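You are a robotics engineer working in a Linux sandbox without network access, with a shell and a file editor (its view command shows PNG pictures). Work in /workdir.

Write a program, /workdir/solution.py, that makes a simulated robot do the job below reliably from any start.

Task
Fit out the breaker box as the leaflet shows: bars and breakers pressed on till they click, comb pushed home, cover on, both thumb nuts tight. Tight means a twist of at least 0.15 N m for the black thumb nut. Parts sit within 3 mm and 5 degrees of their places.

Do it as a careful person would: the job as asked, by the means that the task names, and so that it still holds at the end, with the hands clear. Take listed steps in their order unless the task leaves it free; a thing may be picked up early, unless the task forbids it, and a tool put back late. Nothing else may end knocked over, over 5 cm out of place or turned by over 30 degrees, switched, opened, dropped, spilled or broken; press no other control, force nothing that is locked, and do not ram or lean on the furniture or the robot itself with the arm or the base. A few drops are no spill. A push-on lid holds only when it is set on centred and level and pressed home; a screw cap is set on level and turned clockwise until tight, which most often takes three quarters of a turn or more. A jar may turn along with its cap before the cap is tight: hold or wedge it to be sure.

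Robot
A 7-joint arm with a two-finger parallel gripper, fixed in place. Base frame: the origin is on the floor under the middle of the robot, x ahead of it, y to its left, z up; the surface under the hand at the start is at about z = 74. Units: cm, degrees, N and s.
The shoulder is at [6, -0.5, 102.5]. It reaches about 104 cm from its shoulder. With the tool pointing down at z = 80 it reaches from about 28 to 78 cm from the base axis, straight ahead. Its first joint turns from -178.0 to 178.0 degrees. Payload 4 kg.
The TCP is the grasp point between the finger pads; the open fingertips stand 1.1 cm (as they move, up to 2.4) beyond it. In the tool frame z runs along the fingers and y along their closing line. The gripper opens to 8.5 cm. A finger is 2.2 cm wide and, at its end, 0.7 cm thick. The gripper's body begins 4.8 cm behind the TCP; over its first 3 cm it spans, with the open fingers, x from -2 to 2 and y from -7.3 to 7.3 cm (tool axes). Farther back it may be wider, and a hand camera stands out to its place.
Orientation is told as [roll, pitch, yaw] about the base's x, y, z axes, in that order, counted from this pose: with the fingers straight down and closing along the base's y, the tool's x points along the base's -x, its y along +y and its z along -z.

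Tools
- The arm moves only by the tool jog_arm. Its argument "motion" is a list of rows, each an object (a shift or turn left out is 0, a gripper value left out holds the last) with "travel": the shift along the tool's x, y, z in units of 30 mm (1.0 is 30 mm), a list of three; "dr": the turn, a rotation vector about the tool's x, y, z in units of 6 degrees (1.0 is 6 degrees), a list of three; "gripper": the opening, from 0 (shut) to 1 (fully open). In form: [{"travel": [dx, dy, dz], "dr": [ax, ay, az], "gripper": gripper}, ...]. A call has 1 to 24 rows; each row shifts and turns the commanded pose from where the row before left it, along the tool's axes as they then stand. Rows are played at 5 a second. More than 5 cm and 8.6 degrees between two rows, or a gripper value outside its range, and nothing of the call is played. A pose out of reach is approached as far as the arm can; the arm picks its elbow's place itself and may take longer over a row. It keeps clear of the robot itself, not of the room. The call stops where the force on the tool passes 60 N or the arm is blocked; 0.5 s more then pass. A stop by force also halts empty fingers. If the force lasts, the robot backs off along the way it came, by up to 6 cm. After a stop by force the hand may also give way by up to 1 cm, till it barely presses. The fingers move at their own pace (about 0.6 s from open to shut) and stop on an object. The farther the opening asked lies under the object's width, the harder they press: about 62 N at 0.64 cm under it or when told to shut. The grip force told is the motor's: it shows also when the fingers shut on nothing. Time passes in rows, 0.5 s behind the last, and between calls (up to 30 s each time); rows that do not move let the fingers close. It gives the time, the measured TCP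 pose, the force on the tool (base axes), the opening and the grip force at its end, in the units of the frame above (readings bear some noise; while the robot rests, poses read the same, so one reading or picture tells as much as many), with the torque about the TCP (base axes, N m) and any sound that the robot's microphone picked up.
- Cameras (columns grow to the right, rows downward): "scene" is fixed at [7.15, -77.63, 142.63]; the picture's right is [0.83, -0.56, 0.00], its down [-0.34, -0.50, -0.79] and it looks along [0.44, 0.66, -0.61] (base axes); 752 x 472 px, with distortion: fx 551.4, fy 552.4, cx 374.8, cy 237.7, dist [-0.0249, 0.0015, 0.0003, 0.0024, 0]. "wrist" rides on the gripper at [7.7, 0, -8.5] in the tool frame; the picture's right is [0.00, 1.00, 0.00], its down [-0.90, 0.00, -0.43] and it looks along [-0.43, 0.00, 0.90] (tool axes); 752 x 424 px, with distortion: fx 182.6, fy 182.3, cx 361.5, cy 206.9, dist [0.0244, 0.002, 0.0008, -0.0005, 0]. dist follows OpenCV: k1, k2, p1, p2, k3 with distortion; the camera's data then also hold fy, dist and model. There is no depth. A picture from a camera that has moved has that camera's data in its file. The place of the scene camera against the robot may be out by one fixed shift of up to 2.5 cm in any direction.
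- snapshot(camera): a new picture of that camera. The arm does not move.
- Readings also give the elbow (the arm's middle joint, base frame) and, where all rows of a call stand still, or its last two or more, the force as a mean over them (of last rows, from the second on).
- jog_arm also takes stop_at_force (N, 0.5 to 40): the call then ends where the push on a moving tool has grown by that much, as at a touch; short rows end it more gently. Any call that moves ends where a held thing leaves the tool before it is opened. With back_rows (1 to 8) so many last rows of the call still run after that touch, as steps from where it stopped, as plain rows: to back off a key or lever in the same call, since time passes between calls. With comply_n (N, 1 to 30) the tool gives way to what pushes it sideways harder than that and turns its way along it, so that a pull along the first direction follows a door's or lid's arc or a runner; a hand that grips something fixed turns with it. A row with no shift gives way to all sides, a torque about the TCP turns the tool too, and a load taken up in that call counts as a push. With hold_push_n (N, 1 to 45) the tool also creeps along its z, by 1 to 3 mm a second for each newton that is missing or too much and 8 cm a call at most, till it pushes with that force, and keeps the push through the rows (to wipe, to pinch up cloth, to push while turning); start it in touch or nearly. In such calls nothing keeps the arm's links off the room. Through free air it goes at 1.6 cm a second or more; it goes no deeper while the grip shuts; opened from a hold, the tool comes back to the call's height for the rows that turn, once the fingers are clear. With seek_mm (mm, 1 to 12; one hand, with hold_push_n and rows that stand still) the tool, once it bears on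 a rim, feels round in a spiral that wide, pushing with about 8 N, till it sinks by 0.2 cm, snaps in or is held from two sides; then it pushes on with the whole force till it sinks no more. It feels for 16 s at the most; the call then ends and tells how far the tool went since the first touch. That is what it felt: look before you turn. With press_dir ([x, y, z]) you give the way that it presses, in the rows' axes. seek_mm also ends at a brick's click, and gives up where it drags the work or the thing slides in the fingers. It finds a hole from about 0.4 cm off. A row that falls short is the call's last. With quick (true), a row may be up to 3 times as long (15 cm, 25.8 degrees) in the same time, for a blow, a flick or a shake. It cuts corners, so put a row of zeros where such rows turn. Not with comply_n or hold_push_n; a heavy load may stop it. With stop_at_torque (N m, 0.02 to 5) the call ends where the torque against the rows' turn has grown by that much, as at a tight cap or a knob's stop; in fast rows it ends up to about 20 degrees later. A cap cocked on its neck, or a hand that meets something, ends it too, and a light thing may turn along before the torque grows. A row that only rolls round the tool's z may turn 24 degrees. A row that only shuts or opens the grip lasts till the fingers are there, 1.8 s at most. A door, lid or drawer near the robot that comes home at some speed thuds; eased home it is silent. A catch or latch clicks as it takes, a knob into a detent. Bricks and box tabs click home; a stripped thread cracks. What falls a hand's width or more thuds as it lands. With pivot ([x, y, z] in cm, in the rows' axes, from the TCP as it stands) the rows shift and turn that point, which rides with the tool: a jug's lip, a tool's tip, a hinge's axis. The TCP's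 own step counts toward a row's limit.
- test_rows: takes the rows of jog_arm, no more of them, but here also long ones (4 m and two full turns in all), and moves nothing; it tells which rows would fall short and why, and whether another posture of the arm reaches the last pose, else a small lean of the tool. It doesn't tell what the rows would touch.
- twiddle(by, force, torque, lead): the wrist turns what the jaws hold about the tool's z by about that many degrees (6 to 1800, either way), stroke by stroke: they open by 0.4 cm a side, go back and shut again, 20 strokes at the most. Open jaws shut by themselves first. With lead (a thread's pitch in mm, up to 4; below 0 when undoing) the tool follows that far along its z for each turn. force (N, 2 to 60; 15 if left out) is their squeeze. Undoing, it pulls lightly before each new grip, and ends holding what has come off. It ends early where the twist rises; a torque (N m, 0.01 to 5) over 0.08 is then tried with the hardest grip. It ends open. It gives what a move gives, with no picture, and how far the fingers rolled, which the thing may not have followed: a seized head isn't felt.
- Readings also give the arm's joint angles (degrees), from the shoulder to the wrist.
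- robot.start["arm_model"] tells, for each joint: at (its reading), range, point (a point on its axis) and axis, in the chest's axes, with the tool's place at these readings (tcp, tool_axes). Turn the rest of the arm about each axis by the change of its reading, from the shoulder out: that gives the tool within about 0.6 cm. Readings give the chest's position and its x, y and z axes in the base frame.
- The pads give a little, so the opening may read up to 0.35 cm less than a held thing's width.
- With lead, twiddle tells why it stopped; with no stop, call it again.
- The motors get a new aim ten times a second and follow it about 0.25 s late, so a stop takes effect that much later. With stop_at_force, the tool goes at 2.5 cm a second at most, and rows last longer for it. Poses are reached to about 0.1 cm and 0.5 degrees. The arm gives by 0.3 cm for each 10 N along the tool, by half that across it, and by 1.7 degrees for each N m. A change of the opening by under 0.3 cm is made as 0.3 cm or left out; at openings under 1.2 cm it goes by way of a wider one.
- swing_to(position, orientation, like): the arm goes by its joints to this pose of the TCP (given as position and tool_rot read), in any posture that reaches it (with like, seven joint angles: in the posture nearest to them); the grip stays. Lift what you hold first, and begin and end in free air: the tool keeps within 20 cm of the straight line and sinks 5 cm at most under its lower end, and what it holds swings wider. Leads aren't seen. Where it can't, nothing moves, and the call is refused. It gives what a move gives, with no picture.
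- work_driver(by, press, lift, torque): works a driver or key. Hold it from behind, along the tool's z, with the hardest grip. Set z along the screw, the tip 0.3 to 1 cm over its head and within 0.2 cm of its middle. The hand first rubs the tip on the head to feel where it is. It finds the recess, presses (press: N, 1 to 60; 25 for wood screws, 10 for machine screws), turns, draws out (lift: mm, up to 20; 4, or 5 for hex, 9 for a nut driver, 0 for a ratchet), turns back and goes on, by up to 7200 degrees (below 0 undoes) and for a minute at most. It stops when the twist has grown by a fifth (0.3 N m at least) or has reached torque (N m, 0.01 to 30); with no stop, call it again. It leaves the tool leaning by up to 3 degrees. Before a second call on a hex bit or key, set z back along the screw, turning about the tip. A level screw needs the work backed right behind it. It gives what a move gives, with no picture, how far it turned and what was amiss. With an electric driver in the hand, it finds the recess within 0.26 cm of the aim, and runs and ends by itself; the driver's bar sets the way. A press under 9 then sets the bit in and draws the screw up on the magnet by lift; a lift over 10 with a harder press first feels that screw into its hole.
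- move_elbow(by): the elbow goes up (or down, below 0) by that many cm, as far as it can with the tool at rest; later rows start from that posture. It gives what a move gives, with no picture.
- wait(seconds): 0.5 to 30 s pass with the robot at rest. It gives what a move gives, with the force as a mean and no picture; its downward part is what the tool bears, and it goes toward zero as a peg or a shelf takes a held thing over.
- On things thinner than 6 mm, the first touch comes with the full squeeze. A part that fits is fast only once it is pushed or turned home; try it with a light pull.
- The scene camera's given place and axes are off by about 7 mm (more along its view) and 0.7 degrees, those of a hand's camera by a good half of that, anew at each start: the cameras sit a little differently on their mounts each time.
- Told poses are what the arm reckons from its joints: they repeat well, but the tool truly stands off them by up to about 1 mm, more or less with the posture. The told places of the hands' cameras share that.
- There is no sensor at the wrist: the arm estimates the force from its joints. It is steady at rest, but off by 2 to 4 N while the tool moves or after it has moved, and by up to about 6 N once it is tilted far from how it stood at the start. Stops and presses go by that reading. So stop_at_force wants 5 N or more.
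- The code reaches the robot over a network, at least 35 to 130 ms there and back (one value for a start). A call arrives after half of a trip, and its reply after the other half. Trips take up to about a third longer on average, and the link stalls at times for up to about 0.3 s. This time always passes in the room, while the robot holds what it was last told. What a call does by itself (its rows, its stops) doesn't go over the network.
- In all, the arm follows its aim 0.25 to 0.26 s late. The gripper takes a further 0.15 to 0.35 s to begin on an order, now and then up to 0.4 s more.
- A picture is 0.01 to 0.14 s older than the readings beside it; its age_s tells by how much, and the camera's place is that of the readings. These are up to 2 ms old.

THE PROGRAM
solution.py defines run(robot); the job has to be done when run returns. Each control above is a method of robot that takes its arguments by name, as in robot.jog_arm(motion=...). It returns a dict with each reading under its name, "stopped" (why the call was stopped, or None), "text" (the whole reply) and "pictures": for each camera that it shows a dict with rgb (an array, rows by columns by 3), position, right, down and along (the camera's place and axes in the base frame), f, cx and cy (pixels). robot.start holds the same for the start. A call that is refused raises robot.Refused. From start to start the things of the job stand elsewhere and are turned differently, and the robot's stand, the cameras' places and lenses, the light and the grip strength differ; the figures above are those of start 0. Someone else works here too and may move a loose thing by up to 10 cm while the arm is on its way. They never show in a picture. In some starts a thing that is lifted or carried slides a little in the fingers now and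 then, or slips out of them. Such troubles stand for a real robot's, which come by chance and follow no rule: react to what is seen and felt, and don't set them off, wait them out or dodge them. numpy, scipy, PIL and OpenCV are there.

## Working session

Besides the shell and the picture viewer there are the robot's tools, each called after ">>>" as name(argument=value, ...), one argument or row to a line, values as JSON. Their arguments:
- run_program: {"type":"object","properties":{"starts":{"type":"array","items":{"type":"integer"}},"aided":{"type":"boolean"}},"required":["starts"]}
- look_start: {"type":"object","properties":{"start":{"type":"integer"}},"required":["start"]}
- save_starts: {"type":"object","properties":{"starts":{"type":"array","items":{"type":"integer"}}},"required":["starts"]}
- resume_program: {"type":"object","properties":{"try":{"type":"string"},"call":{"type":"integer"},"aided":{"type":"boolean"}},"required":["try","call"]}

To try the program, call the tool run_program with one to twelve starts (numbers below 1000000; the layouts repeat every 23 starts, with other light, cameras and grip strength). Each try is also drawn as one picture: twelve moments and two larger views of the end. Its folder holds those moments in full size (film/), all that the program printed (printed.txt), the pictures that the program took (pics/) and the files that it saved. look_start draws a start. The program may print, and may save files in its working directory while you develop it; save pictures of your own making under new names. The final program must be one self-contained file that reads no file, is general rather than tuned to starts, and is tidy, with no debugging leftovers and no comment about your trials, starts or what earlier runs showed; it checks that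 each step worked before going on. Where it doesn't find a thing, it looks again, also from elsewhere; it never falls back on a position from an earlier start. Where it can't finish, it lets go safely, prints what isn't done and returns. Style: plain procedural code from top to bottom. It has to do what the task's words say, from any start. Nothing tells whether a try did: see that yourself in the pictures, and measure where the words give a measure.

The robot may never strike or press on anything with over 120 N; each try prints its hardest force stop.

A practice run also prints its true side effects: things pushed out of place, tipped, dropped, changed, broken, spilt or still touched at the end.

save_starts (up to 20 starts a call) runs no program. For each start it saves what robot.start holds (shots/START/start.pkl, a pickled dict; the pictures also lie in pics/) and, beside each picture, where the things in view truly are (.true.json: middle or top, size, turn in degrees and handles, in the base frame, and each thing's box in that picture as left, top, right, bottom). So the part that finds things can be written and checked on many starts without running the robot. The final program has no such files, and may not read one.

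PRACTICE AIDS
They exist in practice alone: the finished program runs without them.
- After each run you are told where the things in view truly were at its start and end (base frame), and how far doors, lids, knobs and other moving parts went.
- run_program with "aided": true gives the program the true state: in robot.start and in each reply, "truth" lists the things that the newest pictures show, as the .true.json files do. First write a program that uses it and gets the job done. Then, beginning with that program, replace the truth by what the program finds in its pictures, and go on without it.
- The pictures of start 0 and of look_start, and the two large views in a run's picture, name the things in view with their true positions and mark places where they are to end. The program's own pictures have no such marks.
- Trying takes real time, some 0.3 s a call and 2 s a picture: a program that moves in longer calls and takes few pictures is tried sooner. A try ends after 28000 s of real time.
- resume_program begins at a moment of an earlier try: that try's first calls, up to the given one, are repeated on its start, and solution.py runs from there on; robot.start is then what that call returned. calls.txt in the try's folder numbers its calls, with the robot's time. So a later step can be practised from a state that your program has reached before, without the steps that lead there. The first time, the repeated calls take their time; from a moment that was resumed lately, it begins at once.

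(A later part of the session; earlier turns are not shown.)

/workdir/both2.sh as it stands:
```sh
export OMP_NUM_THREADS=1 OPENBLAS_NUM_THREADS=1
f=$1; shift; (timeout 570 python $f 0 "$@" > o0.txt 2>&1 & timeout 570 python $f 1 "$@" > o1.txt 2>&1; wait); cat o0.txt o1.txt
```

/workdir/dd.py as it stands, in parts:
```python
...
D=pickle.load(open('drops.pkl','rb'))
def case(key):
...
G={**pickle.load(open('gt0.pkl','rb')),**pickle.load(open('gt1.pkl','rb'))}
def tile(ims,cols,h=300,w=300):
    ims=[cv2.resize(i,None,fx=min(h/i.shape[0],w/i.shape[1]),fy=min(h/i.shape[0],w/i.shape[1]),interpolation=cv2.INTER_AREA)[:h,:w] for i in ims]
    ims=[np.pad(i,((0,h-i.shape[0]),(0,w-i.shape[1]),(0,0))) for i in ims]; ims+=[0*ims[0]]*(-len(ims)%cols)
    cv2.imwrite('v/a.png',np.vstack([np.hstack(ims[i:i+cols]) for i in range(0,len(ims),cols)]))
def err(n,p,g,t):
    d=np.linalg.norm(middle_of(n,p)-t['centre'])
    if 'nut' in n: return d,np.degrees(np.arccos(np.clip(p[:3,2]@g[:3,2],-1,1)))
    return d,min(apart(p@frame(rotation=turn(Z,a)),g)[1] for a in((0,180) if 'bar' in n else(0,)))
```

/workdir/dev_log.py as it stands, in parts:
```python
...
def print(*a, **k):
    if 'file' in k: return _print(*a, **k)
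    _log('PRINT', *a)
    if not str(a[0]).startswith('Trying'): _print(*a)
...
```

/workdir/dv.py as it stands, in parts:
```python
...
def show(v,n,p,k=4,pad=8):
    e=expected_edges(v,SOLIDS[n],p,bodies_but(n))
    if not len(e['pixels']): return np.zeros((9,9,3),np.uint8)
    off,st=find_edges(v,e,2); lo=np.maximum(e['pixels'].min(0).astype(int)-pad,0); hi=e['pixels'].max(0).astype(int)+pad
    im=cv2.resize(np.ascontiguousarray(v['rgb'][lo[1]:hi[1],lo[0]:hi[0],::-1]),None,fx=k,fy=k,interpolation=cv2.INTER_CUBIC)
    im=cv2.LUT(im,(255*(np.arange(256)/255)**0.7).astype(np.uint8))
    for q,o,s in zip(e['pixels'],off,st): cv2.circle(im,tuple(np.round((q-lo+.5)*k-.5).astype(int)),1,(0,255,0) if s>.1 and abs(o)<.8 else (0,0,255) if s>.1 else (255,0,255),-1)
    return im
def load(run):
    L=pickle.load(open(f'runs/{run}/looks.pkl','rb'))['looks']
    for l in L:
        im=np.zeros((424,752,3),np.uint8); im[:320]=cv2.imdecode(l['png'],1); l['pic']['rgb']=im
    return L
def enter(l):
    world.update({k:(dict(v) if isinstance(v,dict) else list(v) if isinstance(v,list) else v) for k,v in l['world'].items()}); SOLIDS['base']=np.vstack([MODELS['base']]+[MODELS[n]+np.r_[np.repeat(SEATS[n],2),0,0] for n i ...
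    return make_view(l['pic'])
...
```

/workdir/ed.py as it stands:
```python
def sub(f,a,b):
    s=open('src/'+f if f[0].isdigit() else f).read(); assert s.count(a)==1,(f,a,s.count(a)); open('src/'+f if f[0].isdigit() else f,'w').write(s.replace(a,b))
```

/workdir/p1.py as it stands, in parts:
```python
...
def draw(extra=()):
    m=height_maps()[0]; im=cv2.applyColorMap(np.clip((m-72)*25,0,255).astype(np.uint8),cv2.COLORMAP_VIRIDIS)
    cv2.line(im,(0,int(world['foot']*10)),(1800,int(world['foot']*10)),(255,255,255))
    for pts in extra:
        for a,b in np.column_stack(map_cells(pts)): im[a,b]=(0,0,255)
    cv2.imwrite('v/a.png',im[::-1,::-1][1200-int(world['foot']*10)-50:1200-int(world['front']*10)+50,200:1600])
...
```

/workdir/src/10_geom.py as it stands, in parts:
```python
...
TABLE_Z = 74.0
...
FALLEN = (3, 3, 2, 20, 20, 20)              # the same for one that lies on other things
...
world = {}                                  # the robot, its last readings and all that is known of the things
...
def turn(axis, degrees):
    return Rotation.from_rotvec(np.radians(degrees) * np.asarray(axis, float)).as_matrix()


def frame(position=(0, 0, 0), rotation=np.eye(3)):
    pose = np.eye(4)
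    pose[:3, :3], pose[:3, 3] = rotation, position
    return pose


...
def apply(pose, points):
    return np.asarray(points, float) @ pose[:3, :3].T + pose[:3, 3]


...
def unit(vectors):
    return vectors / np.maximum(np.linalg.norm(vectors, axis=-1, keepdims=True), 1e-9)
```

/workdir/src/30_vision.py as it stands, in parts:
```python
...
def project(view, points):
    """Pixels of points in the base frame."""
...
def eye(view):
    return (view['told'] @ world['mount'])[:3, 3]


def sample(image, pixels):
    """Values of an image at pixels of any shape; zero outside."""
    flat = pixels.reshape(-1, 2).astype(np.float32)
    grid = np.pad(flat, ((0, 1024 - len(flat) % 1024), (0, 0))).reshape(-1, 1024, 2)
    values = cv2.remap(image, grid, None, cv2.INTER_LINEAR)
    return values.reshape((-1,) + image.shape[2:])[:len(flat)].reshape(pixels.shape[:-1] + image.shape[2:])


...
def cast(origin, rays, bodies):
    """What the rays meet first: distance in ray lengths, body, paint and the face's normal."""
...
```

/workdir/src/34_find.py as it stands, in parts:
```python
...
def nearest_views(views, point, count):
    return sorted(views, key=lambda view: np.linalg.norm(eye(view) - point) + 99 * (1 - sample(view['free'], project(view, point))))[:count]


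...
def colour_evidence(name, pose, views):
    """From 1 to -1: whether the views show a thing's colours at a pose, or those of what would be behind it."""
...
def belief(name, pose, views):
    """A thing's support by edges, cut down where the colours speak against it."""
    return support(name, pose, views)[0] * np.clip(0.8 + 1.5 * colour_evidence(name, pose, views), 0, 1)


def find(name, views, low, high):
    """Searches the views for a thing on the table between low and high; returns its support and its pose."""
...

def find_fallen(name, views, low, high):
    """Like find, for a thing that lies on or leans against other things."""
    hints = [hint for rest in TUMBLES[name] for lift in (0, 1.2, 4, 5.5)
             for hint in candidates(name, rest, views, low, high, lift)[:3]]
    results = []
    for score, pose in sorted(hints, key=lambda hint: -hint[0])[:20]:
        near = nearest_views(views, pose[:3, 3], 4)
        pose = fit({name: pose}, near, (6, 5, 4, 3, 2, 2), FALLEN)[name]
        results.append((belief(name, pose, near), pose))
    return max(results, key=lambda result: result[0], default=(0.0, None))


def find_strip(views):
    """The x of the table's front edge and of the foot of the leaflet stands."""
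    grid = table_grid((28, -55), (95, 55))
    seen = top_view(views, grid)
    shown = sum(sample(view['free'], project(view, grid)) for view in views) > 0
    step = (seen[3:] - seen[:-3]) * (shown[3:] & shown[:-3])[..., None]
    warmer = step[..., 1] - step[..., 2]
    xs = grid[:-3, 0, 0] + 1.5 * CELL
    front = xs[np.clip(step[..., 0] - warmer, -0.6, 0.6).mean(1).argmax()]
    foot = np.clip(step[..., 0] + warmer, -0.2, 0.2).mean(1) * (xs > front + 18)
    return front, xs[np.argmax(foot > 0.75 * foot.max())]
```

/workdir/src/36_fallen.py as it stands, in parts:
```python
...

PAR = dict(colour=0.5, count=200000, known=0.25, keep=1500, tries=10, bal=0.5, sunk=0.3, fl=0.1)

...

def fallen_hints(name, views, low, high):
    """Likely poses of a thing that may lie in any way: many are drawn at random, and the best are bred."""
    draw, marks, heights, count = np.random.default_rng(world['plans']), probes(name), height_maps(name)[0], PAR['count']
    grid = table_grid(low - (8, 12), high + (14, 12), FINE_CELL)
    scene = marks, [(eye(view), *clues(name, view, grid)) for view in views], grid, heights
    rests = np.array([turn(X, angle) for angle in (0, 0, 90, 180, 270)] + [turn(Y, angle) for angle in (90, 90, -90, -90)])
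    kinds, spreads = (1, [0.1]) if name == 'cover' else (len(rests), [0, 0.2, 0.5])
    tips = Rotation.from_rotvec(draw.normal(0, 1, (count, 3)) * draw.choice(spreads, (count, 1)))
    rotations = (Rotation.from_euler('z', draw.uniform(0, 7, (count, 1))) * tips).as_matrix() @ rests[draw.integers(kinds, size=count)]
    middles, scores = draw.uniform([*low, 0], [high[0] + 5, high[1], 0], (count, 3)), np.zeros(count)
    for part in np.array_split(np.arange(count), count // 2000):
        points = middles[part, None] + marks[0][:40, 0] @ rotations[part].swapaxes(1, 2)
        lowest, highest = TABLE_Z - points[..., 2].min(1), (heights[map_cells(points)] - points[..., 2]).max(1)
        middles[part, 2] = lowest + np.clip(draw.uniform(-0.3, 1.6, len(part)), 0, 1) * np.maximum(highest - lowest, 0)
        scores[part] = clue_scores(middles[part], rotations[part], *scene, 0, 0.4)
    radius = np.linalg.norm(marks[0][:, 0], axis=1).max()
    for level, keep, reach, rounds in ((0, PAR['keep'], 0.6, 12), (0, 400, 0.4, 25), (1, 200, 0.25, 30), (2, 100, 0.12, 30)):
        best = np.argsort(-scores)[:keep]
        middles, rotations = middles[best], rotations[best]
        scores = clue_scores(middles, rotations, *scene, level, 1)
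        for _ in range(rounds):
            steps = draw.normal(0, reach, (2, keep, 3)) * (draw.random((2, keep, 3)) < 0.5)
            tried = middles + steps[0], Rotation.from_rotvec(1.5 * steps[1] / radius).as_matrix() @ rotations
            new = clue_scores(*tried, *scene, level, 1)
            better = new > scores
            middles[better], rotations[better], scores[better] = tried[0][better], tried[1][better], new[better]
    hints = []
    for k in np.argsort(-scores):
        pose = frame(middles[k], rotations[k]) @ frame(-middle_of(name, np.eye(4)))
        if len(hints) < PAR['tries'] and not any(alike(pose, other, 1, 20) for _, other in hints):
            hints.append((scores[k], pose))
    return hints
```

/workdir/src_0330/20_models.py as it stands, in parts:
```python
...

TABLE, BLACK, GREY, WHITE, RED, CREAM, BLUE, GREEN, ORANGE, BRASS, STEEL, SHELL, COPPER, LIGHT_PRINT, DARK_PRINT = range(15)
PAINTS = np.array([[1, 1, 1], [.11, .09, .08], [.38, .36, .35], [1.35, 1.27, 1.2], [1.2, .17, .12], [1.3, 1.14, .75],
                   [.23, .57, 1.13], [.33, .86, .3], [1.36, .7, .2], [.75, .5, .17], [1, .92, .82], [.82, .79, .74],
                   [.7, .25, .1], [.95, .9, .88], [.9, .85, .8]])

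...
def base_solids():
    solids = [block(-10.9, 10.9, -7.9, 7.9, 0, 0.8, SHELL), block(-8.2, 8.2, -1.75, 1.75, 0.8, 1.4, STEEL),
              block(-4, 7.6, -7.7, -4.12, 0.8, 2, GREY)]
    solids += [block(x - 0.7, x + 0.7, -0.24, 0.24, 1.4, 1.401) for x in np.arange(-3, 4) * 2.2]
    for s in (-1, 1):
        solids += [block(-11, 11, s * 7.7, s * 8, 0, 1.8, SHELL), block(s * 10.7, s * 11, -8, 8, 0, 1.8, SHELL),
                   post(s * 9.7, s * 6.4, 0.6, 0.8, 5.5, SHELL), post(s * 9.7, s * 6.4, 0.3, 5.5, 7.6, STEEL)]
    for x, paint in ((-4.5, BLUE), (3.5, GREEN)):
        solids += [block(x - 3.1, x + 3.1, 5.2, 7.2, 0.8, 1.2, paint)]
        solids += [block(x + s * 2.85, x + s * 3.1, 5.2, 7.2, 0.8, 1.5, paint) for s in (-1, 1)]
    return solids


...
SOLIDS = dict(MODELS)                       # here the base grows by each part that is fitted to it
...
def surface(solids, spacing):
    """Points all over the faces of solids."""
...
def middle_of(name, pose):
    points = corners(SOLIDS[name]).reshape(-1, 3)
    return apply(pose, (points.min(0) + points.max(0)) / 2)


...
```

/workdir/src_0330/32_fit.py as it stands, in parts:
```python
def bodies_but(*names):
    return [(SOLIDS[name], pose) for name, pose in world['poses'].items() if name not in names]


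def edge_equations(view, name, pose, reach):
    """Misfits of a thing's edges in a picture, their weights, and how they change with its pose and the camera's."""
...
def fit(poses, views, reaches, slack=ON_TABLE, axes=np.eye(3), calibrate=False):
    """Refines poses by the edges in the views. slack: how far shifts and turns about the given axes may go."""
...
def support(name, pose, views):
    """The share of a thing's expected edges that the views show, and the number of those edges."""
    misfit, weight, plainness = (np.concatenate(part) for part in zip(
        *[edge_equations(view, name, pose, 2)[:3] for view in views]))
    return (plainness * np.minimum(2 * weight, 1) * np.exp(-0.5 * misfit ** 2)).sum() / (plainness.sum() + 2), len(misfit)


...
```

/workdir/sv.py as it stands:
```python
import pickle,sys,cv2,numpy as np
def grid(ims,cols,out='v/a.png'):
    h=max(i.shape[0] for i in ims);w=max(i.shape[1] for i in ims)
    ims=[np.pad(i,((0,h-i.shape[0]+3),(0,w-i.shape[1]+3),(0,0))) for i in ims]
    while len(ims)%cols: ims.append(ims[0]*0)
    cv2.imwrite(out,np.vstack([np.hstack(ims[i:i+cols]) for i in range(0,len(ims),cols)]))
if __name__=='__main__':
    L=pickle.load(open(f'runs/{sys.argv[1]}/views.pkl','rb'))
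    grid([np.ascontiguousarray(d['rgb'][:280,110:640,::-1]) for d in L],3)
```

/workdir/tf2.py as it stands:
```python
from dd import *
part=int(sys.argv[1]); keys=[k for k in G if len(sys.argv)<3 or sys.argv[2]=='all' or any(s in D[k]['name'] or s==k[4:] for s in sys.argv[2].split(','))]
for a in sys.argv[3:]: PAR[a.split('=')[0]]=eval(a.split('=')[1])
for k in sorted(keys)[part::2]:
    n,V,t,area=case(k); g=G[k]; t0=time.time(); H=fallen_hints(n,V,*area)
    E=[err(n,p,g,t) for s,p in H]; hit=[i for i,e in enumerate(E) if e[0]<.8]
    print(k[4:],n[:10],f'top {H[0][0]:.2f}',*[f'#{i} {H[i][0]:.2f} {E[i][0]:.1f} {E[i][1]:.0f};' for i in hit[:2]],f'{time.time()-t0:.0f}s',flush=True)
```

View /workdir/v/a.png

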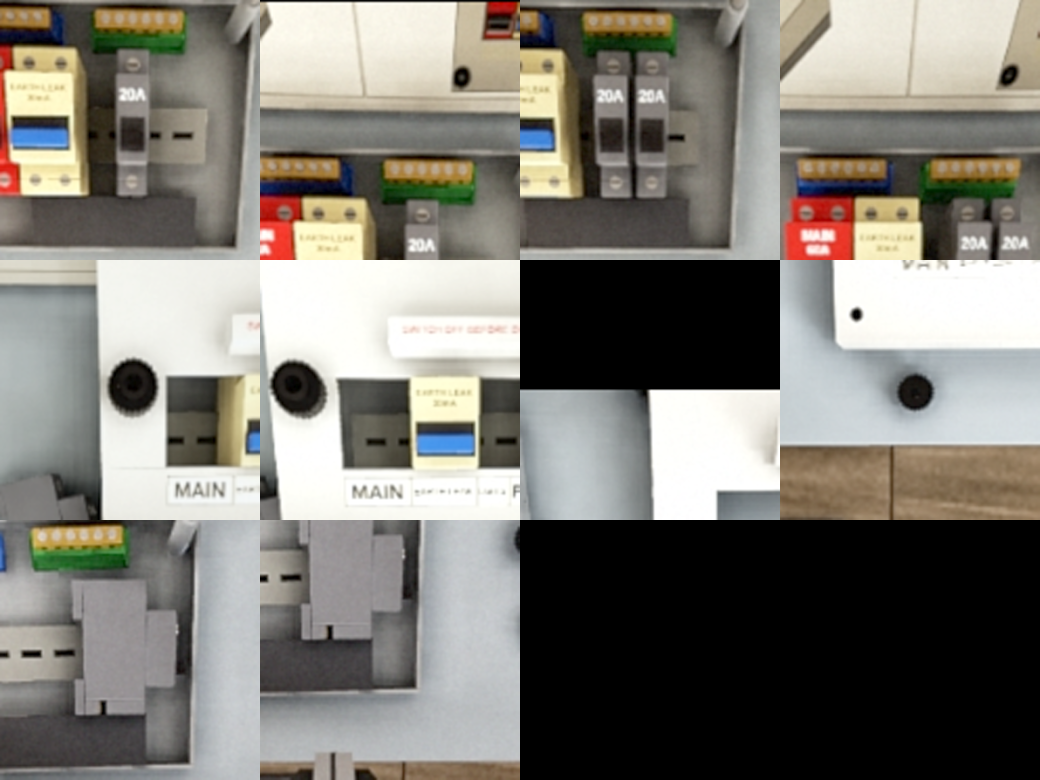

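```bash
cd /workdir; export OMP_NUM_THREADS=1 OPENBLAS_NUM_THREADS=1; cat > x.py <<'EOF'
from dd import *
from collections import defaultdict
for k in sorted(G):
    if 'grey' not in D[k]['name'] or k[4:] in('11/20','4/219'): continue
    n,V,t,area=case(k); g=G[k]; top=[];side=[]; env=defaultdict(list)
    for v in V:
        pts=apply(g,surface(SOLIDS[n],.4)); pts+=.15*(middle_of(n,g)-pts); px=project(v,pts); _,o,p,nr=cast(eye(v),pts-eye(v),[(SOLIDS[n],g)]+bodies_but(n))
        ok=(o==0)&(p==GREY)&(sample(v['free'],px)>.99); c=sample(v['image'],px); top+=list(c[ok&(nr[:,2]>.7)]); side+=list(c[ok&(nr[:,2]<.7)])
        pts=middle_of(n,g)+np.random.uniform(-7,7,(500,3))*[1,1,0]; px=project(v,pts); _,o,p,nr=cast(eye(v),pts-eye(v),[(SOLIDS[n],g)]+bodies_but(n)); c=sample(v['image'],px)
        for q,w in((TABLE,'T'),(SHELL,'S'),(STEEL,'R'),(GREY,'G')): env[w]+=list(c[(o!=0)&(p==q)&(sample(v['free'],px)>.99)].mean(1))
    print(k[4:],t['tilt'],'top',np.median(top,0).round(2),'side',np.median(side,0).round(2),{w:np.percentile(x,(15,50,85)).round(2).tolist() for w,x in env.items() if len(x)>20})
EOF
python x.py
```

```text
12/124 90 top [0.57 0.54 0.52] side [0.32 0.31 0.3 ] {'T': [0.73, 0.89, 1.0]}
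12/167 90 top [0.69 0.64 0.63] side [0.32 0.3  0.29] {'T': [0.74, 0.98, 1.17], 'S': [0.19, 0.39, 0.6]}
18/60 113 top [0.54 0.49 0.48] side [0.25 0.18 0.18] {'T': [0.48, 0.78, 0.88], 'S': [0.23, 0.41, 0.61], 'G': [0.25, 0.42, 0.61]}
18/86 7 top [0.58 0.53 0.52] side [0.49 0.46 0.44] {'T': [0.62, 0.99, 1.1], 'S': [0.19, 0.37, 0.58], 'R': [0.33, 0.49, 0.8], 'G': [0.27, 0.31, 0.34]}
2/83 0 top [0.53 0.49 0.46] side [0.58 0.55 0.52] {'T': [0.34, 0.84, 0.95], 'S': [0.2, 0.44, 0.64], 'R': [0.1, 0.64, 0.74], 'G': [0.21, 0.26, 0.29]}
2/88 0 top [0.53 0.49 0.46] side [0.65 0.62 0.58] {'T': [0.76, 0.91, 1.01], 'S': [0.2, 0.44, 0.59], 'R': [0.08, 0.33, 0.6], 'G': [0.2, 0.24, 0.27]}
22/161 90 top [0.53 0.48 0.46] side [0.28 0.25 0.24] {'T': [0.69, 0.89, 1.0]}
7/86 0 top [0.62 0.57 0.56] side [0.38 0.33 0.31] {'T': [0.5, 0.6, 0.78], 'S': [0.24, 0.48, 0.68], 'R': [0.42, 0.66, 0.82], 'G': [0.21, 0.25, 0.28]}
8/112 0 top [0.56 0.52 0.5 ] side [0.56 0.52 0.5 ] {'T': [0.65, 0.82, 0.95], 'S': [0.17, 0.4, 0.55], 'R': [0.05, 0.51, 0.59], 'G': [0.2, 0.25, 0.4]}
8/97 0 top [0.55 0.5  0.48] side [0.48 0.44 0.43] {'T': [0.47, 0.81, 0.89], 'S': [0.18, 0.44, 0.63], 'R': [0.43, 0.64, 0.72], 'G': [0.24, 0.27, 0.29]}
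```

```bash
cd /workdir; cat both.sh t.py t4.py; time bash both.sh t4.py | tail -12
```

```text
export OMP_NUM_THREADS=1 OPENBLAS_NUM_THREADS=1; python $1 0 > o0.txt 2>&1 & python $1 1 > o1.txt 2>&1; wait; cat o0.txt o1.txt | sed 's/ 0\./ ./g; s/+0\./+./g; s/o0\./o./g; s/f0\./f./g'
exec(open('dv.py').read())
for r in sorted(glob.glob('runs/021*/views.pkl'))[int(sys.argv[1])::2]:
    L=pickle.load(open(r,'rb')); old=pickle.load(open(r.replace('views','found'),'rb')); world['mount']=np.eye(4); world.update(front=36,foot=84); V=[mk(s) for s in L[:3]]; T=truth(L); t0=time.time(); world['poses']={}; out=[]
    xe,xw=find_strip(V[:3]); world.update(front=xe,foot=xw); V=[mk(s) for s in L]
    q,world['poses']['base']=find('base',V[:3],np.array([xe,-50]),np.array([xw,50])); ok=calibrate(V[:3],V[3:7]); out.append(f'base {q:.2f} {ok}')
    for n in EASIEST_FIRST[1:]:
        q,p=find(n,V[7:],np.array([xe,-64]),np.array([xw,64])); world['poses'][n]=p
        d=min((apart(p,x) for k,x in old['poses'].items() if k.split()[-1]==n.split()[-1]),key=lambda d:d[0])
        out.append(f"{n[:3]} {q:.2f}"+(f' BAD {d[0]:.1f} {d[1]:.0f}' if d[0]>.35 or (d[1]>4 and 'nut' not in n and not('bar' in n and d[1]>176)) else ''))
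    print(r[14:16],round(time.time()-t0),' '.join(out),flush=True)
"""dark breakers on all recorded surveys: score of the true candidate against the best false one"""
from dv import *
import os
if not os.path.exists('sets.pkl'):
    sets=[]
    for r in sorted(glob.glob('runs/024_start*')):
        L=load(r[5:]); k=next(i for i,l in enumerate(L) if len(l['world']['lost'])>=12); V=[enter(l) for l in L[k:k+7]]; w=L[k+7]['world']
        sets.append(dict(tag=r[5:],V=[{a:b for a,b in v.items() if a!='image'} for v in V],T=truth(L[k:k+7]),w={a:w[a] for a in('poses','mount','front','foot')}))
    pickle.dump(sets,open('sets.pkl','wb'))
sets=pickle.load(open('sets.pkl','rb'))
for s in sets[int(sys.argv[1])::2]:
    world.update(s['w']); world['poses']={n:p for n,p in s['w']['poses'].items() if 'grey' not in n and 'black' not in n}; SOLIDS.update(MODELS); V=s['V']
    for v in V: balance(v)
    out=[]
    for n in ('black breaker','first grey breaker'):
        res=[]
        for score,p in candidates(n,np.eye(3),V,np.array([world['front'],-64]),np.array([world['foot'],64])):
            near=nearest_views(V,p[:3,3],3); p=fit({n:p},near,(5,3,2))[n]; q=support(n,p,near)[0]
            hit=[m for m,t in s['T'].items() if 'breaker' in m and np.hypot(*(p[:2,3]-t['centre'][:2]))<.8 and abs(wrap(2*(heading(p[:3,0])-t['yaw'])))<16]
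            res.append((hit[0][0] if hit else '-',score,q))
        out.append(n[0]+': '+' '.join('%s%.2f/%.2f'%max(r,key=lambda x:x[1]+x[2]) for k in 'bfs-' for r in [[x for x in res if x[0]==k]] if r))
    print(s['tag'][9:],' | '.join(out),flush=True)
0 b: b0.83/0.85 -0.65/0.35 | f: f.71/0.71 s0.83/0.80 -0.58/0.22
13 b: b0.82/0.82 -0.54/0.30 | f: f.77/0.77 s0.70/0.74 -0.68/0.24
16 b: b0.72/0.87 -0.52/0.33 | f: f.79/0.56 s0.80/0.73 -0.56/0.36
20 b: b0.72/0.79 -0.56/0.24 | f: f.67/0.72 s0.70/0.73 -0.64/0.24
3 b: b0.83/0.83 -0.62/0.29 | f: f.75/0.70 s0.76/0.72 -0.68/0.20
6 b: b0.82/0.76 -0.47/0.26 | f: f.77/0.71 s0.81/0.83 -0.64/0.45
1 b: b0.86/0.72 -0.55/0.25 | f: f.75/0.74 s0.77/0.77 -0.57/0.26
14 b: b0.81/0.75 -0.62/0.23 | f: f.68/0.69 s0.75/0.68 -0.60/0.30
19 b: b0.87/0.71 -0.45/0.33 | f: f.75/0.75 s0.78/0.72 -0.58/0.36
21 b: b0.85/0.82 -0.57/0.27 | f: f.69/0.76 s0.70/0.81 -0.66/0.30
5 b: b0.83/0.75 -0.43/0.37 | f: f.76/0.70 s0.64/0.74 -0.62/0.21
7 b: b0.78/0.88 -0.56/0.37 | f: f.78/0.81 s0.78/0.77 -0.60/0.30
real	0m10.486s
user	0m18.781s
sys	0m1.024s
```

```bash
cd /workdir; time bash both.sh t.py > base_t.txt; cat base_t.txt | cut -c1-150; export OMP_NUM_THREADS=1; cat > x.py <<'EOF'
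from dv import *
from collections import defaultdict
C=defaultdict(list)
for run in ('032_start46','032_start50','032_start57','032_start62'):
    L=load(run)
    for l in L[3:60:2]:
        if 'base' not in l['world']['poses'] or not l['world']['mount'][:3,3].any(): continue
        v=enter(l); SOLIDS['base']=l['base']
        for n,g in world['poses'].items():
            if np.hypot(*(middle_of(n,g)-eye(v))[:2])>22: continue
            pts=apply(g,surface(SOLIDS[n],.5)); pts+=.1*(middle_of(n,g)-pts); px=project(v,pts); d,o,p,nr=cast(eye(v),pts-eye(v),[(SOLIDS[n],g)]+bodies_but(n)); c=sample(v['image'],px); z=(eye(v)+d[:,None]*(pts-eye(v)))[:,2]-TABLE_Z
            for q in set(p[o==0]):
                for up in (0,1):
                    ok=(o==0)&(p==q)&((nr[:,2]>.7)==up)&(sample(v['free'],px)>.99)
                    if n=='base' and q==SHELL and up:
                        C['floor',q,up]+=list(c[ok&(z<1)]); ok&=z>1
                    C['base' if n=='base' else 'part',q,up]+=list(c[ok])
N='TABLE BLACK GREY WHITE RED CREAM BLUE GREEN ORANGE BRASS STEEL SHELL COPPER LP DP'.split()
for k in sorted(C):
    if len(C[k])>200: print(k[0],N[k[1]],'top' if k[2] else 'side',np.median(C[k],0).round(2),np.percentile(np.mean(C[k],1),(15,85)).round(2),PAINTS[k[1]])
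EOF
python x.py
```

```text
24 12 base .72 True cov .86 com .66 mai .71 ear .74 blu .87 gre .82 fir .78 sec .78 whi .78 bla .74 fir .67 sec .71
26 18 base .58 True cov .84 com .78 mai .74 ear .86 blu .86 gre .81 fir .78 sec .78 whi .83 bla .74 fir .72 sec .70
28 15 base .81 True cov .87 com .63 mai .73 ear .84 blu .87 gre .84 fir .77 sec .76 whi .72 bla .77 fir .71 sec .68
30 18 base .61 True cov .72 com .75 mai .71 ear .76 blu .81 gre .89 fir .72 sec .72 whi .83 bla .84 fir .71 sec .80
37 18 base .56 True cov .85 com .73 mai .76 ear .85 blu .85 gre .85 fir .76 sec .78 whi .84 bla .77 fir .74 sec .75
43 12 base .71 True cov .90 com .80 mai .73 ear .77 blu .92 gre .83 fir .77 sec .82 whi .73 bla .71 fir .66 sec .68
25 18 base .61 True cov .81 com .86 mai .71 ear .75 blu .87 gre .88 fir .83 sec .71 whi .78 bla .79 fir .71 sec .70
27 12 base .75 True cov .89 com .77 mai .73 ear .81 blu .90 gre .74 fir .82 sec .83 whi .82 bla .73 fir .71 sec .73
29 11 base .67 True cov .77 com .78 mai .72 ear .84 blu .83 gre .83 fir .76 sec .77 whi .83 bla .70 fir .77 sec .80
34 13 base .72 True cov .67 com .71 mai .72 ear .75 blu .89 gre .85 fir .64 sec .67 whi .76 bla .73 fir .75 sec .77
40 18 base .51 True cov .80 com .71 mai .87 ear .74 blu .92 gre .75 fir .78 sec .78 whi .72 bla .75 fir .73 sec .70
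44 11 base .67 True cov .80 com .81 mai .78 ear .84 blu .91 gre .86 fir .76 sec .76 whi .85 bla .84 fir .78 sec .83
base BLACK side [0.08 0.05 0.04] [0.02 0.19] [0.11 0.09 0.08]
base BLACK top [0.11 0.07 0.06] [0.03 0.3 ] [0.11 0.09 0.08]
base GREY side [0.21 0.18 0.17] [0.04 0.52] [0.38 0.36 0.35]
base GREY top [0.32 0.29 0.28] [0.2  0.46] [0.38 0.36 0.35]
base WHITE side [0.65 0.58 0.46] [0.37 0.94] [1.35 1.27 1.2 ]
base WHITE top [1.24 1.15 1.06] [0.8  1.36] [1.35 1.27 1.2 ]
base RED side [0.83 0.14 0.07] [0.16 0.65] [1.2  0.17 0.12]
base RED top [1.24 0.13 0.08] [0.34 0.7 ] [1.2  0.17 0.12]
base CREAM side [0.79 0.43 0.23] [0.2  1.21] [1.3  1.14 0.75]
base CREAM top [1.38 1.21 0.8 ] [0.77 1.42] [1.3  1.14 0.75]
base BLUE side [0.05 0.09 0.26] [0.04 0.52] [0.23 0.57 1.13]
base BLUE top [0.18 0.46 1.  ] [0.19 0.72] [0.23 0.57 1.13]
base GREEN side [0.09 0.26 0.07] [0.04 0.39] [0.33 0.86 0.3 ]
base GREEN top [0.31 0.76 0.28] [0.12 0.6 ] [0.33 0.86 0.3 ]
base ORANGE top [0.89 0.39 0.14] [0.38 0.57] [1.36 0.7  0.2 ]
base BRASS side [0.3  0.2  0.07] [0.08 0.44] [0.75 0.5  0.17]
base BRASS top [0.9  0.62 0.23] [0.39 0.8 ] [0.75 0.5  0.17]
base STEEL side [0.65 0.53 0.38] [0.29 0.8 ] [1.   0.92 0.82]
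base STEEL top [1.04 0.96 0.85] [0.77 1.11] [1.   0.92 0.82]
base SHELL side [0.47 0.44 0.4 ] [0.19 0.75] [0.82 0.79 0.74]
base SHELL top [0.79 0.62 0.5 ] [0.41 0.92] [0.82 0.79 0.74]
base LP top [1.04 0.99 0.94] [0.52 1.38] [0.95 0.9  0.88]
floor SHELL top [0.62 0.58 0.53] [0.3  0.91] [0.82 0.79 0.74]
part BLACK side [0.05 0.04 0.04] [0.02 0.13] [0.11 0.09 0.08]
part BLACK top [0.08 0.06 0.05] [0.03 0.22] [0.11 0.09 0.08]
part GREY side [0.32 0.28 0.26] [0.14 0.6 ] [0.38 0.36 0.35]
part GREY top [0.44 0.39 0.37] [0.25 0.65] [0.38 0.36 0.35]
part WHITE side [1.01 0.89 0.77] [0.6 1.3] [1.35 1.27 1.2 ]
part WHITE top [1.25 1.18 1.12] [0.97 1.31] [1.35 1.27 1.2 ]
part RED side [1.16 0.11 0.08] [0.33 0.55] [1.2  0.17 0.12]
part RED top [1.21 0.16 0.12] [0.39 0.71] [1.2  0.17 0.12]
part CREAM side [1.03 0.83 0.46] [0.43 1.18] [1.3  1.14 0.75]
part CREAM top [1.2  1.02 0.61] [0.8  1.42] [1.3  1.14 0.75]
part BLUE side [0.14 0.26 0.56] [0.21 0.56] [0.23 0.57 1.13]
part BLUE top [0.16 0.31 0.66] [0.23 0.55] [0.23 0.57 1.13]
part GREEN side [0.3  0.5  0.13] [0.04 0.5 ] [0.33 0.86 0.3 ]
part GREEN top [0.31 0.66 0.22] [0.31 0.46] [0.33 0.86 0.3 ]
part ORANGE side [0.97 0.39 0.1 ] [0.34 0.67] [1.36 0.7  0.2 ]
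part ORANGE top [1.35 0.64 0.15] [0.54 0.88] [1.36 0.7  0.2 ]
part BRASS side [0.42 0.31 0.12] [0.05 0.54] [0.75 0.5  0.17]
part BRASS top [0.66 0.45 0.15] [0.23 0.6 ] [0.75 0.5  0.17]
part STEEL side [0.58 0.42 0.27] [0.2  0.65] [1.   0.92 0.82]
part STEEL top [0.7  0.53 0.38] [0.32 0.8 ] [1.   0.92 0.82]
part SHELL top [0.67 0.56 0.47] [0.4  0.82] [0.82 0.79 0.74]
part COPPER top [0.62 0.23 0.09] [0.15 0.45] [0.7  0.25 0.1 ]
part LP top [1.07 1.   0.97] [0.61 1.45] [0.95 0.9  0.88]
real	1m33.433s
user	2m54.102s
sys	0m1.078s
```

```bash
cd /workdir; python - <<'EOF'
from ed import sub
sub('20_models.py','''TABLE, BLACK, GREY, WHITE, RED, CREAM, BLUE, GREEN, ORANGE, BRASS, STEEL, SHELL, COPPER, LIGHT_PRINT, DARK_PRINT = range(15)
PAINTS = np.array([[1, 1, 1], [.11, .09, .08], [.38, .36, .35], [1.35, 1.27, 1.2], [1.2, .17, .12], [1.3, 1.14, .75],
                   [.23, .57, 1.13], [.33, .86, .3], [1.36, .7, .2], [.75, .5, .17], [1, .92, .82], [.82, .79, .74],
                   [.7, .25, .1], [.95, .9, .88], [.9, .85, .8]])''','''(TABLE, BLACK, GREY, WHITE, RED, CREAM, BLUE, GREEN, ORANGE, BRASS, STEEL, SHELL, COPPER, SHELF, FLOOR,
 LIGHT_PRINT, DARK_PRINT) = range(17)
PAINTS = np.array([[1, 1, 1], [.11, .09, .08], [.52, .48, .46], [1.35, 1.27, 1.2], [1.2, .17, .12], [1.3, 1.14, .75],
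                   [.23, .57, 1.13], [.33, .86, .3], [1.36, .7, .2], [.75, .5, .17], [1, .92, .82], [.82, .79, .74],
                   [.7, .25, .1], [.27, .25, .24], [.64, .61, .57], [1.1, 1.05, 1.02], [.9, .85, .8]])''')
sub('20_models.py',"-7.9, 7.9, 0, 0.8, SHELL)","-7.9, 7.9, 0, 0.8, FLOOR)")
sub('20_models.py',"0.8, 2, GREY)","0.8, 2, SHELF)")
sub('36_fallen.py','''def fallen_hints(''','''def best_and_spread(scores, middles, count):
    """The indices of the best poses, with no more than a tenth of them about any one spot."""
    order = np.argsort(-scores)
    spots = (middles[order, :2] // 4) @ (1, 1000)
    grouped = np.argsort(spots, kind='stable')
    rank = np.arange(len(spots)) - np.searchsorted(spots[grouped], spots[grouped])
    return order[np.sort(grouped[rank < count / 10])][:count]


def fallen_hints(''')
sub('36_fallen.py',"best = np.argsort(-scores)[:keep]","best = best_and_spread(scores, middles, keep)")
sub('36_fallen.py',"(2, keep, 3)) * (draw.random((2, keep, 3))","(2, len(best), 3)) * (draw.random((2, len(best), 3))")
sub('36_fallen.py',"    for k in np.argsort(-scores):\n","    for k in best_and_spread(scores, middles, 30):\n")
sub('36_fallen.py',"tries=10","tries=14")
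EOF
bash both.sh t4.py;  bash both.sh t.py | cut -c1-150;  bash both2.sh tf2.py grey,nut | sort -k2
```

```text
0 b: b0.84/0.85 -0.65/0.35 | f: f.72/0.70 s0.84/0.79 -0.61/0.23
13 b: b0.82/0.82 -0.53/0.30 | f: f.78/0.76 s0.71/0.75 -0.69/0.25
16 b: b0.72/0.87 -0.52/0.33 | f: f.80/0.57 s0.82/0.71 -0.62/0.38
20 b: b0.72/0.79 -0.56/0.24 | f: f.68/0.71 s0.71/0.73 -0.65/0.24
3 b: b0.83/0.83 -0.61/0.29 | f: f.76/0.69 s0.76/0.70 -0.69/0.22
6 b: b0.82/0.76 -0.46/0.26 | f: f.79/0.70 s0.83/0.82 -0.61/0.40
1 b: b0.86/0.72 -0.53/0.25 | f: f.73/0.72 s0.77/0.75 -0.58/0.28
14 b: b0.82/0.75 -0.62/0.23 | f: f.69/0.67 s0.77/0.66 -0.63/0.26
19 b: b0.87/0.71 -0.45/0.33 | f: f.76/0.73 s0.79/0.70 -0.69/0.19
21 b: b0.85/0.82 -0.57/0.27 | f: f.71/0.75 s0.72/0.80 -0.68/0.31
5 b: b0.83/0.75 -0.42/0.37 | f: f.76/0.70 s0.68/0.73 -0.64/0.24
7 b: b0.77/0.88 -0.56/0.37 | f: f.80/0.80 s0.80/0.76 -0.63/0.34
24 11 base .79 True cov .87 com .66 mai .71 ear .74 blu .87 gre .82 fir .78 sec .79 whi .78 bla .74 fir .66 sec .70
26 23 base .61 True cov .84 com .78 mai .74 ear .86 blu .86 gre .81 fir .78 sec .78 whi .84 bla .75 fir .71 sec .70
28 13 base .88 True cov .88 com .63 mai .74 ear .85 blu .88 gre .85 fir .77 sec .76 whi .73 bla .78 fir .71 sec .68
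30 17 base .64 True cov .72 com .76 mai .72 ear .77 blu .81 gre .88 fir .72 sec .72 whi .83 bla .84 fir .70 sec .80
37 17 base .53 True cov .85 com .73 mai .76 ear .84 blu .85 gre .85 fir .76 sec .78 whi .84 bla .77 fir .72 sec .75
43 13 base .76 True cov .90 com .80 mai .72 ear .77 blu .92 gre .83 fir .77 sec .82 whi .73 bla .71 fir .65 sec .68
25 11 base .70 True cov .82 com .86 mai .71 ear .75 blu .87 gre .88 fir .82 sec .71 whi .78 bla .80 fir .71 sec .69
27 12 base .82 True cov .90 com .77 mai .72 ear .81 blu .90 gre .74 fir .82 sec .83 whi .83 bla .73 fir .69 sec .73
29 10 base .74 True cov .78 com .78 mai .73 ear .85 blu .83 gre .82 fir .76 sec .77 whi .83 bla .70 fir .77 sec .80
34 12 base .77 True cov .66 com .71 mai .72 ear .75 blu .89 gre .85 fir .64 sec .66 whi .76 bla .73 fir .74 sec .77
40 17 base .63 True cov .80 com .72 mai .86 ear .73 blu .92 gre .75 fir .78 sec .78 whi .72 bla .75 fir .72 sec .69
44 11 base .69 True cov .80 com .81 mai .78 ear .84 blu .91 gre .86 fir .76 sec .76 whi .86 bla .85 fir .77 sec .82
2/83 first grey top 0.63 #0 0.63 0.6 179; 6s
8/97 first grey top 0.66 #4 0.64 0.6 179; #8 0.62 0.1 177; 6s
7/86 first grey top 0.67 #2 0.60 0.2 3; 6s
18/60 first grey top 0.69 #0 0.69 0.6 12; 6s
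12/124 first grey top 0.91 #0 0.91 0.1 3; 5s
17/215 first nut top 0.65 5s
18/148 first nut top 1.03 #0 1.03 0.3 26; #1 1.00 0.3 24; 5s
22/211 first nut top 1.06 #0 1.06 0.2 5; #1 1.05 0.2 6; 5s
11/20 second gre top 0.64 #0 0.64 0.1 43; 5s
2/88 second gre top 0.66 #0 0.66 0.3 9; #1 0.62 0.4 180; 6s
18/86 second gre top 0.70 #0 0.70 0.2 3; 6s
8/112 second gre top 0.70 6s
4/219 second gre top 0.86 #0 0.86 0.2 90; #1 0.84 0.4 157; 5s
12/167 second gre top 0.88 #0 0.88 0.1 2; #2 0.67 0.8 175; 6s
22/161 second gre top 0.93 #0 0.93 0.1 2; 5s
11/91 second nut top 0.32 5s
22/215 second nut top 1.17 #0 1.17 0.3 36; #1 1.16 0.1 26; 5s
```

```bash
cd /workdir; export OMP_NUM_THREADS=1; python - <<'EOF'
from ed import sub
s=open('src/34_find.py').read()
a=s.index('def find_fallen('); b=s.index('def find_strip(')
open('src/34_find.py','w').write(s[:a]+s[b:])
open('src/36_fallen.py','a').write('''

def find_fallen(name, views, low, high):
    """Like find, for a thing that may lie in any way, on or against other things."""
    results = []
    for score, hint in fallen_hints(name, views, low, high):
        near = nearest_views(views, middle_of(name, hint), 3)
        pose = fit({name: hint}, near, (4, 3, 2, 2), FALLEN)[name]
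        results.append((belief(name, pose, near), pose))
    pose = max(results, key=lambda result: result[0])[1]
    middle, near = middle_of(name, np.eye(4)), nearest_views(views, middle_of(name, pose), 3)
    for rotation in (turn(Z, 180), turn(X, 180), turn(Y, 180)):
        flipped = fit({name: pose @ frame(middle, rotation) @ frame(-middle)}, near, (4, 3, 2, 2), FALLEN)[name]
        results.append((belief(name, flipped, near), flipped))
    quality, pose = max(results, key=lambda result: result[0])
    return quality, pose
''')
EOF
cat > tf3.py <<'EOF'
from dd import *
part=int(sys.argv[1]); keys=[k for k in G if len(sys.argv)<3 or sys.argv[2]=='all' or any(s in D[k]['name'] or s==k[4:] for s in sys.argv[2].split(','))]
for a in sys.argv[3:]: PAR[a.split('=')[0]]=eval(a.split('=')[1])
good=[]
for k in sorted(keys)[part::2]:
    n,V,t,area=case(k); g=G[k]; t0=time.time(); q0,p0=find(n,V,*area); q,p=find_fallen(n,V,*area); e=err(n,p,g,t); e0=err(n,p0,g,t) if p0 is not None else (9,9)
    pick=(q,*e) if q0<.65 and q>max(q0+.1,.5) else (q0,*e0)
    if e[0]<.5 and e[1]<8 and pick[1]<.5 and pick[2]<8 and pick[0]>.5: good.append(round(float(q),2)); continue
    print(k[4:],n[:10],f'fallen q{q:.2f} {e[0]:.1f} {e[1]:.0f} | find q{q0:.2f} {e0[0]:.1f} {e0[1]:.0f} | true {belief(n,g,nearest_views(V,middle_of(n,g),3)):.2f} {time.time()-t0:.0f}s',flush=True)
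print('good',len(good),sorted(good))
EOF
python -c "
from dd import *
print(len(G))"; bash both2.sh tf3.py all
```

```text
73
11/91 second nut fallen q0.58 21.4 154 | find q0.01 16.3 32 | true 0.47 7s
12/167 second gre fallen q0.40 0.1 0 | find q0.24 17.3 151 | true 0.40 16s
16/160 comb fallen q0.89 0.9 178 | find q0.83 0.8 176 | true 0.83 8s
22/141 comb fallen q0.75 0.2 68 | find q0.67 0.1 180 | true 0.78 7s
4/219 second gre fallen q0.47 8.3 166 | find q0.10 12.5 78 | true 0.08 15s
4/43 green bar fallen q0.82 0.6 21 | find q0.00 19.8 178 | true 0.88 12s
7/101 cover fallen q0.93 0.2 0 | find q0.79 0.2 180 | true 0.93 10s
7/41 earth leak fallen q0.41 35.5 146 | find q0.00 16.3 73 | true 0.88 13s
7/97 comb fallen q0.60 1.3 28 | find q0.22 6.6 169 | true 0.65 11s
8/15 blue bar fallen q0.88 0.1 0 | find q0.68 1.6 4 | true 0.88 9s
8/97 first grey fallen q0.78 9.2 168 | find q0.00 11.7 85 | true 0.42 19s
good 26 [0.57, 0.64, 0.68, 0.68, 0.74, 0.77, 0.79, 0.81, 0.82, 0.83, 0.85, 0.86, 0.86, 0.87, 0.89, 0.89, 0.89, 0.9, 0.9, 0.9, 0.91, 0.91, 0.92, 0.92, 0.93, 0.94]
11/20 second gre fallen q0.25 4.4 88 | find q0.06 10.5 113 | true 0.04 12s
17/215 first nut fallen q0.45 6.2 111 | find q0.40 8.0 171 | true 0.87 7s
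18/116 comb fallen q0.96 0.8 80 | find q0.03 12.4 179 | true 0.97 12s
18/148 first nut fallen q0.85 0.1 18 | find q0.85 0.1 3 | true 0.84 6s
18/27 green bar fallen q0.81 0.1 9 | find q0.77 0.2 2 | true 0.77 8s
18/60 first grey fallen q0.49 0.1 0 | find q0.08 7.8 142 | true 0.49 18s
2/83 first grey fallen q0.65 0.1 180 | find q0.08 13.7 92 | true 0.33 19s
22/215 second nut fallen q0.84 0.1 9 | find q0.86 0.1 12 | true 0.81 6s
4/239 comb fallen q0.70 0.4 179 | find q0.85 0.1 2 | true 0.85 7s
7/15 blue bar fallen q0.93 0.1 2 | find q0.84 0.1 10 | true 0.93 8s
8/112 second gre fallen q0.73 13.7 139 | find q0.00 9.9 12 | true 0.76 20s
good 25 [0.71, 0.71, 0.71, 0.77, 0.8, 0.85, 0.85, 0.85, 0.85, 0.85, 0.85, 0.85, 0.87, 0.87, 0.88, 0.88, 0.89, 0.89, 0.9, 0.9, 0.91, 0.92, 0.93, 0.93, 0.94]
```

```bash
cd /workdir; export OMP_NUM_THREADS=1; cat > x.py <<'EOF'
from dd import *
ims=[]
for k in sys.argv[1:]:
    k='031/'+k; n,V,t,area=case(k); g=G[k]; q,p=find_fallen(n,V,*area)
    for P in (p,g):
        near=nearest_views(V,middle_of(n,P),3); ims.append(show(near[0],n,P,3,14)); print(k,middle_of(n,P).round(1),[ (round(support(n,P,[v])[0],2),round(colour_evidence(n,P,[v]),2)) for v in near])
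tile(ims,4,260,260)
EOF
python x.py 8/97 8/112 12/167 2/83 4/219 7/41 | sed 's/np.float64//g'
```

```text
031/8/97 [77.  -5.7 77.2] [((0.74), (0.43)), ((0.69), (0.48)), ((0.76), (0.34))]
031/8/97 [68.6 -2.2 78.4] [((0.61), (-0.27)), ((0.53), (0.09)), ((0.51), (0.04))]
031/8/112 [77.   6.6 77.1] [((0.64), (0.66)), ((0.67), (0.55)), ((0.71), (0.44))]
031/8/112 [68.7 -4.  78.3] [((0.77), (0.23)), ((0.74), (0.43)), ((0.65), (0.29))]
031/12/167 [62.7 40.3 74.8] [((0.58), (-0.15)), ((0.63), (-0.2)), ((0.83), (-0.15))]
031/12/167 [62.7 40.3 74.8] [((0.58), (-0.15)), ((0.63), (-0.2)), ((0.83), (-0.15))]
031/2/83 [53.4 -2.3 78.4] [((0.75), (0.06)), ((0.62), (-0.02)), ((0.61), (0.24))]
031/2/83 [53.4 -2.3 78.4] [((0.61), (-0.29)), ((0.54), (-0.21)), ((0.56), (0.01))]
031/4/219 [64.5 -7.7 78.9] [((0.56), (-0.15)), ((0.5), (0.14)), ((0.39), (0.26))]
031/4/219 [ 67.4 -15.   76.4] [((0.35), (-0.39)), ((0.45), (-0.28)), ((0.25), (-0.49))]
031/7/41 [74.9 11.4 78.2] [((0.48), (0.02)), ((0.32), (0.07)), ((0.44), (0.03))]
031/7/41 [57.2 42.3 76.8] [((0.84), (0.7)), ((0.86), (0.76)), ((0.86), (0.74))]
```

View /workdir/v/a.png

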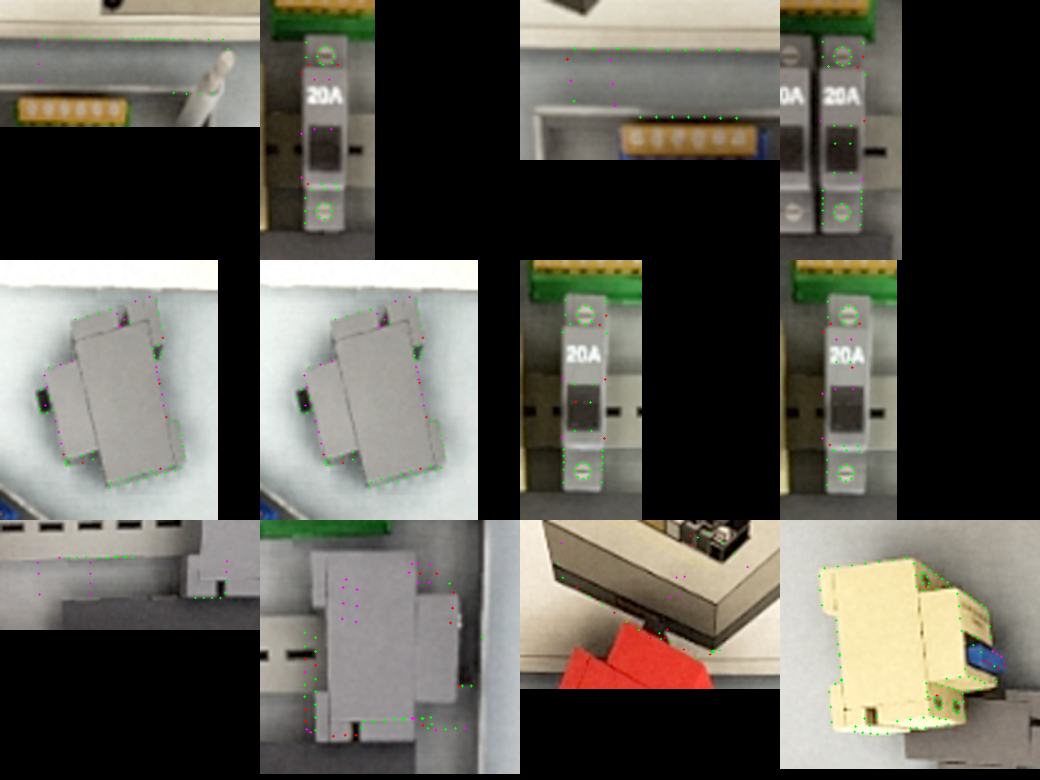

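```bash
cd /workdir; export OMP_NUM_THREADS=1; cat > tf4.py <<'EOF'
from dd import *
part=int(sys.argv[1]); R={}
def firm(name,pose,views):
    misfit,weight,plain,rate=(np.concatenate(p) for p in zip(*[edge_equations(v,name,pose,2) for v in views]))
    ways=unit(rate[:,:3]); shown=np.minimum(2*weight,1)*np.exp(-.5*misfit**2)
    return np.linalg.eigvals(np.linalg.solve((ways.T*plain)@ways+np.eye(3),(ways.T*plain*shown)@ways+.4*np.eye(3))).real.min()
for k in sorted(G)[part::2]:
    n,V,t,area=case(k); g=G[k]; R[k]=[]
    for s,h in fallen_hints(n,V,*area):
        near=nearest_views(V,middle_of(n,h),3); p=fit({n:h},near,(4,3,2,2),FALLEN)[n]
        R[k].append((s,*support(n,p,near),firm(n,p,near),colour_evidence(n,p,near),*err(n,p,g,t),np.hypot(*(middle_of(n,p)-D[k]['drop'])[:2])))
pickle.dump(R,open(f'feat{part}.pkl','wb'))
EOF
bash both2.sh tf4.py; cat > x.py <<'EOF'
import pickle,numpy as np
R={k:np.array(v) for i in(0,1) for k,v in pickle.load(open(f'feat{i}.pkl','rb')).items()}
print('no hit',[k[4:] for k,v in R.items() if v[:,5].min()>1])
for nm,f in dict(bel=lambda s,q,n,f,c:q*np.clip(.8+1.5*c,0,1),hint=lambda s,q,n,f,c:s,firm=lambda s,q,n,f,c:f,sf=lambda s,q,n,f,c:s+f,sfq=lambda s,q,n,f,c:s+f+q,sfc=lambda s,q,n,f,c:s+f+.2*c,sfqc=lambda s,q,n,f,c:s+f+.5*q+.2*c).items():
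    bad=[];mar=[]
    for k,v in R.items():
        if v[:,5].min()>1: continue
        x=f(*v[:,:5].T); 
        if v[x.argmax(),5]>1: bad.append(k[4:])
    print(nm,bad)
T=np.array([v[v[:,5]<1][(v[v[:,5]<1][:,0]+v[v[:,5]<1][:,3]).argmax()] for v in R.values() if v[:,5].min()<1]); F=np.array([v[v[:,5]>3][(v[v[:,5]>3][:,0]+v[v[:,5]>3][:,3]).argmax()] for v in R.values() if v[:,5].max()>3])
np.set_printoptions(precision=2,suppress=True,linewidth=150)
print('true: s q n f c');print(T[np.argsort(T[:,0]+T[:,3])[:10]]);print('false');print(F[np.argsort(-F[:,0]-F[:,3])[:10]]); print(np.percentile(T[:,7],(50,80,90,95,100)))
EOF
python x.py
```

```text
no hit ['11/91', '7/41', '7/97', '17/215', '8/112']
bel ['4/219', '8/97', '11/20']
hint ['11/72', '18/53', '2/47', '7/86', '8/97', '18/116', '7/78']
firm []
sf []
sfq []
sfc []
sfqc []
true: s q n f c
[[  0.64   0.31 126.     0.23  -0.38   0.18  42.17   4.18]
 [  0.27   0.82 160.     0.71   0.43   0.6   21.08   0.47]
 [  0.32   0.81 128.     0.69   0.47   0.16   0.03  10.77]
 [  0.69   0.49 210.     0.4    0.61   0.13   0.03  12.19]
 [  0.41   0.89 236.     0.71   0.37   0.12   0.01   0.48]
 [  0.7    0.57 219.     0.42   0.32   0.13   0.08   2.01]
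 [  0.6    0.77 175.     0.56   0.34   0.2    0.21   0.23]
 [  0.57   0.88  80.     0.64   0.41   0.12   0.76  14.56]
 [  0.44   0.85 295.     0.77   0.34   0.14   0.01   0.16]
 [  0.64   0.66 181.     0.58   0.2    0.15 179.98   0.32]]
false
[[  1.02   0.65  57.     0.48   0.81   7.68  74.7    7.67]
 [  0.79   0.44  53.     0.37   0.89  26.9   29.02  22.33]
 [  0.6    0.59  97.     0.48   0.28   3.58   1.96  10.47]
 [  0.69   0.45 161.     0.39  -0.43   4.84 164.82   5.08]
 [  0.71   0.44 114.     0.37   0.34   3.67  66.07   3.01]
 [  0.69   0.62 201.     0.35   0.82  16.51  28.88  17.17]
 [  0.65   0.39 238.     0.37  -0.11   4.66 153.39   4.24]
 [  0.58   0.48 940.     0.43   0.2    5.41   0.32   5.25]
 [  0.62   0.37 111.     0.37   0.18   3.1  170.15   3.13]
 [  0.65   0.39 238.     0.32   0.51  24.03 120.3   16.37]]
[ 3.36  7.73  9.92 11.87 14.78]
```

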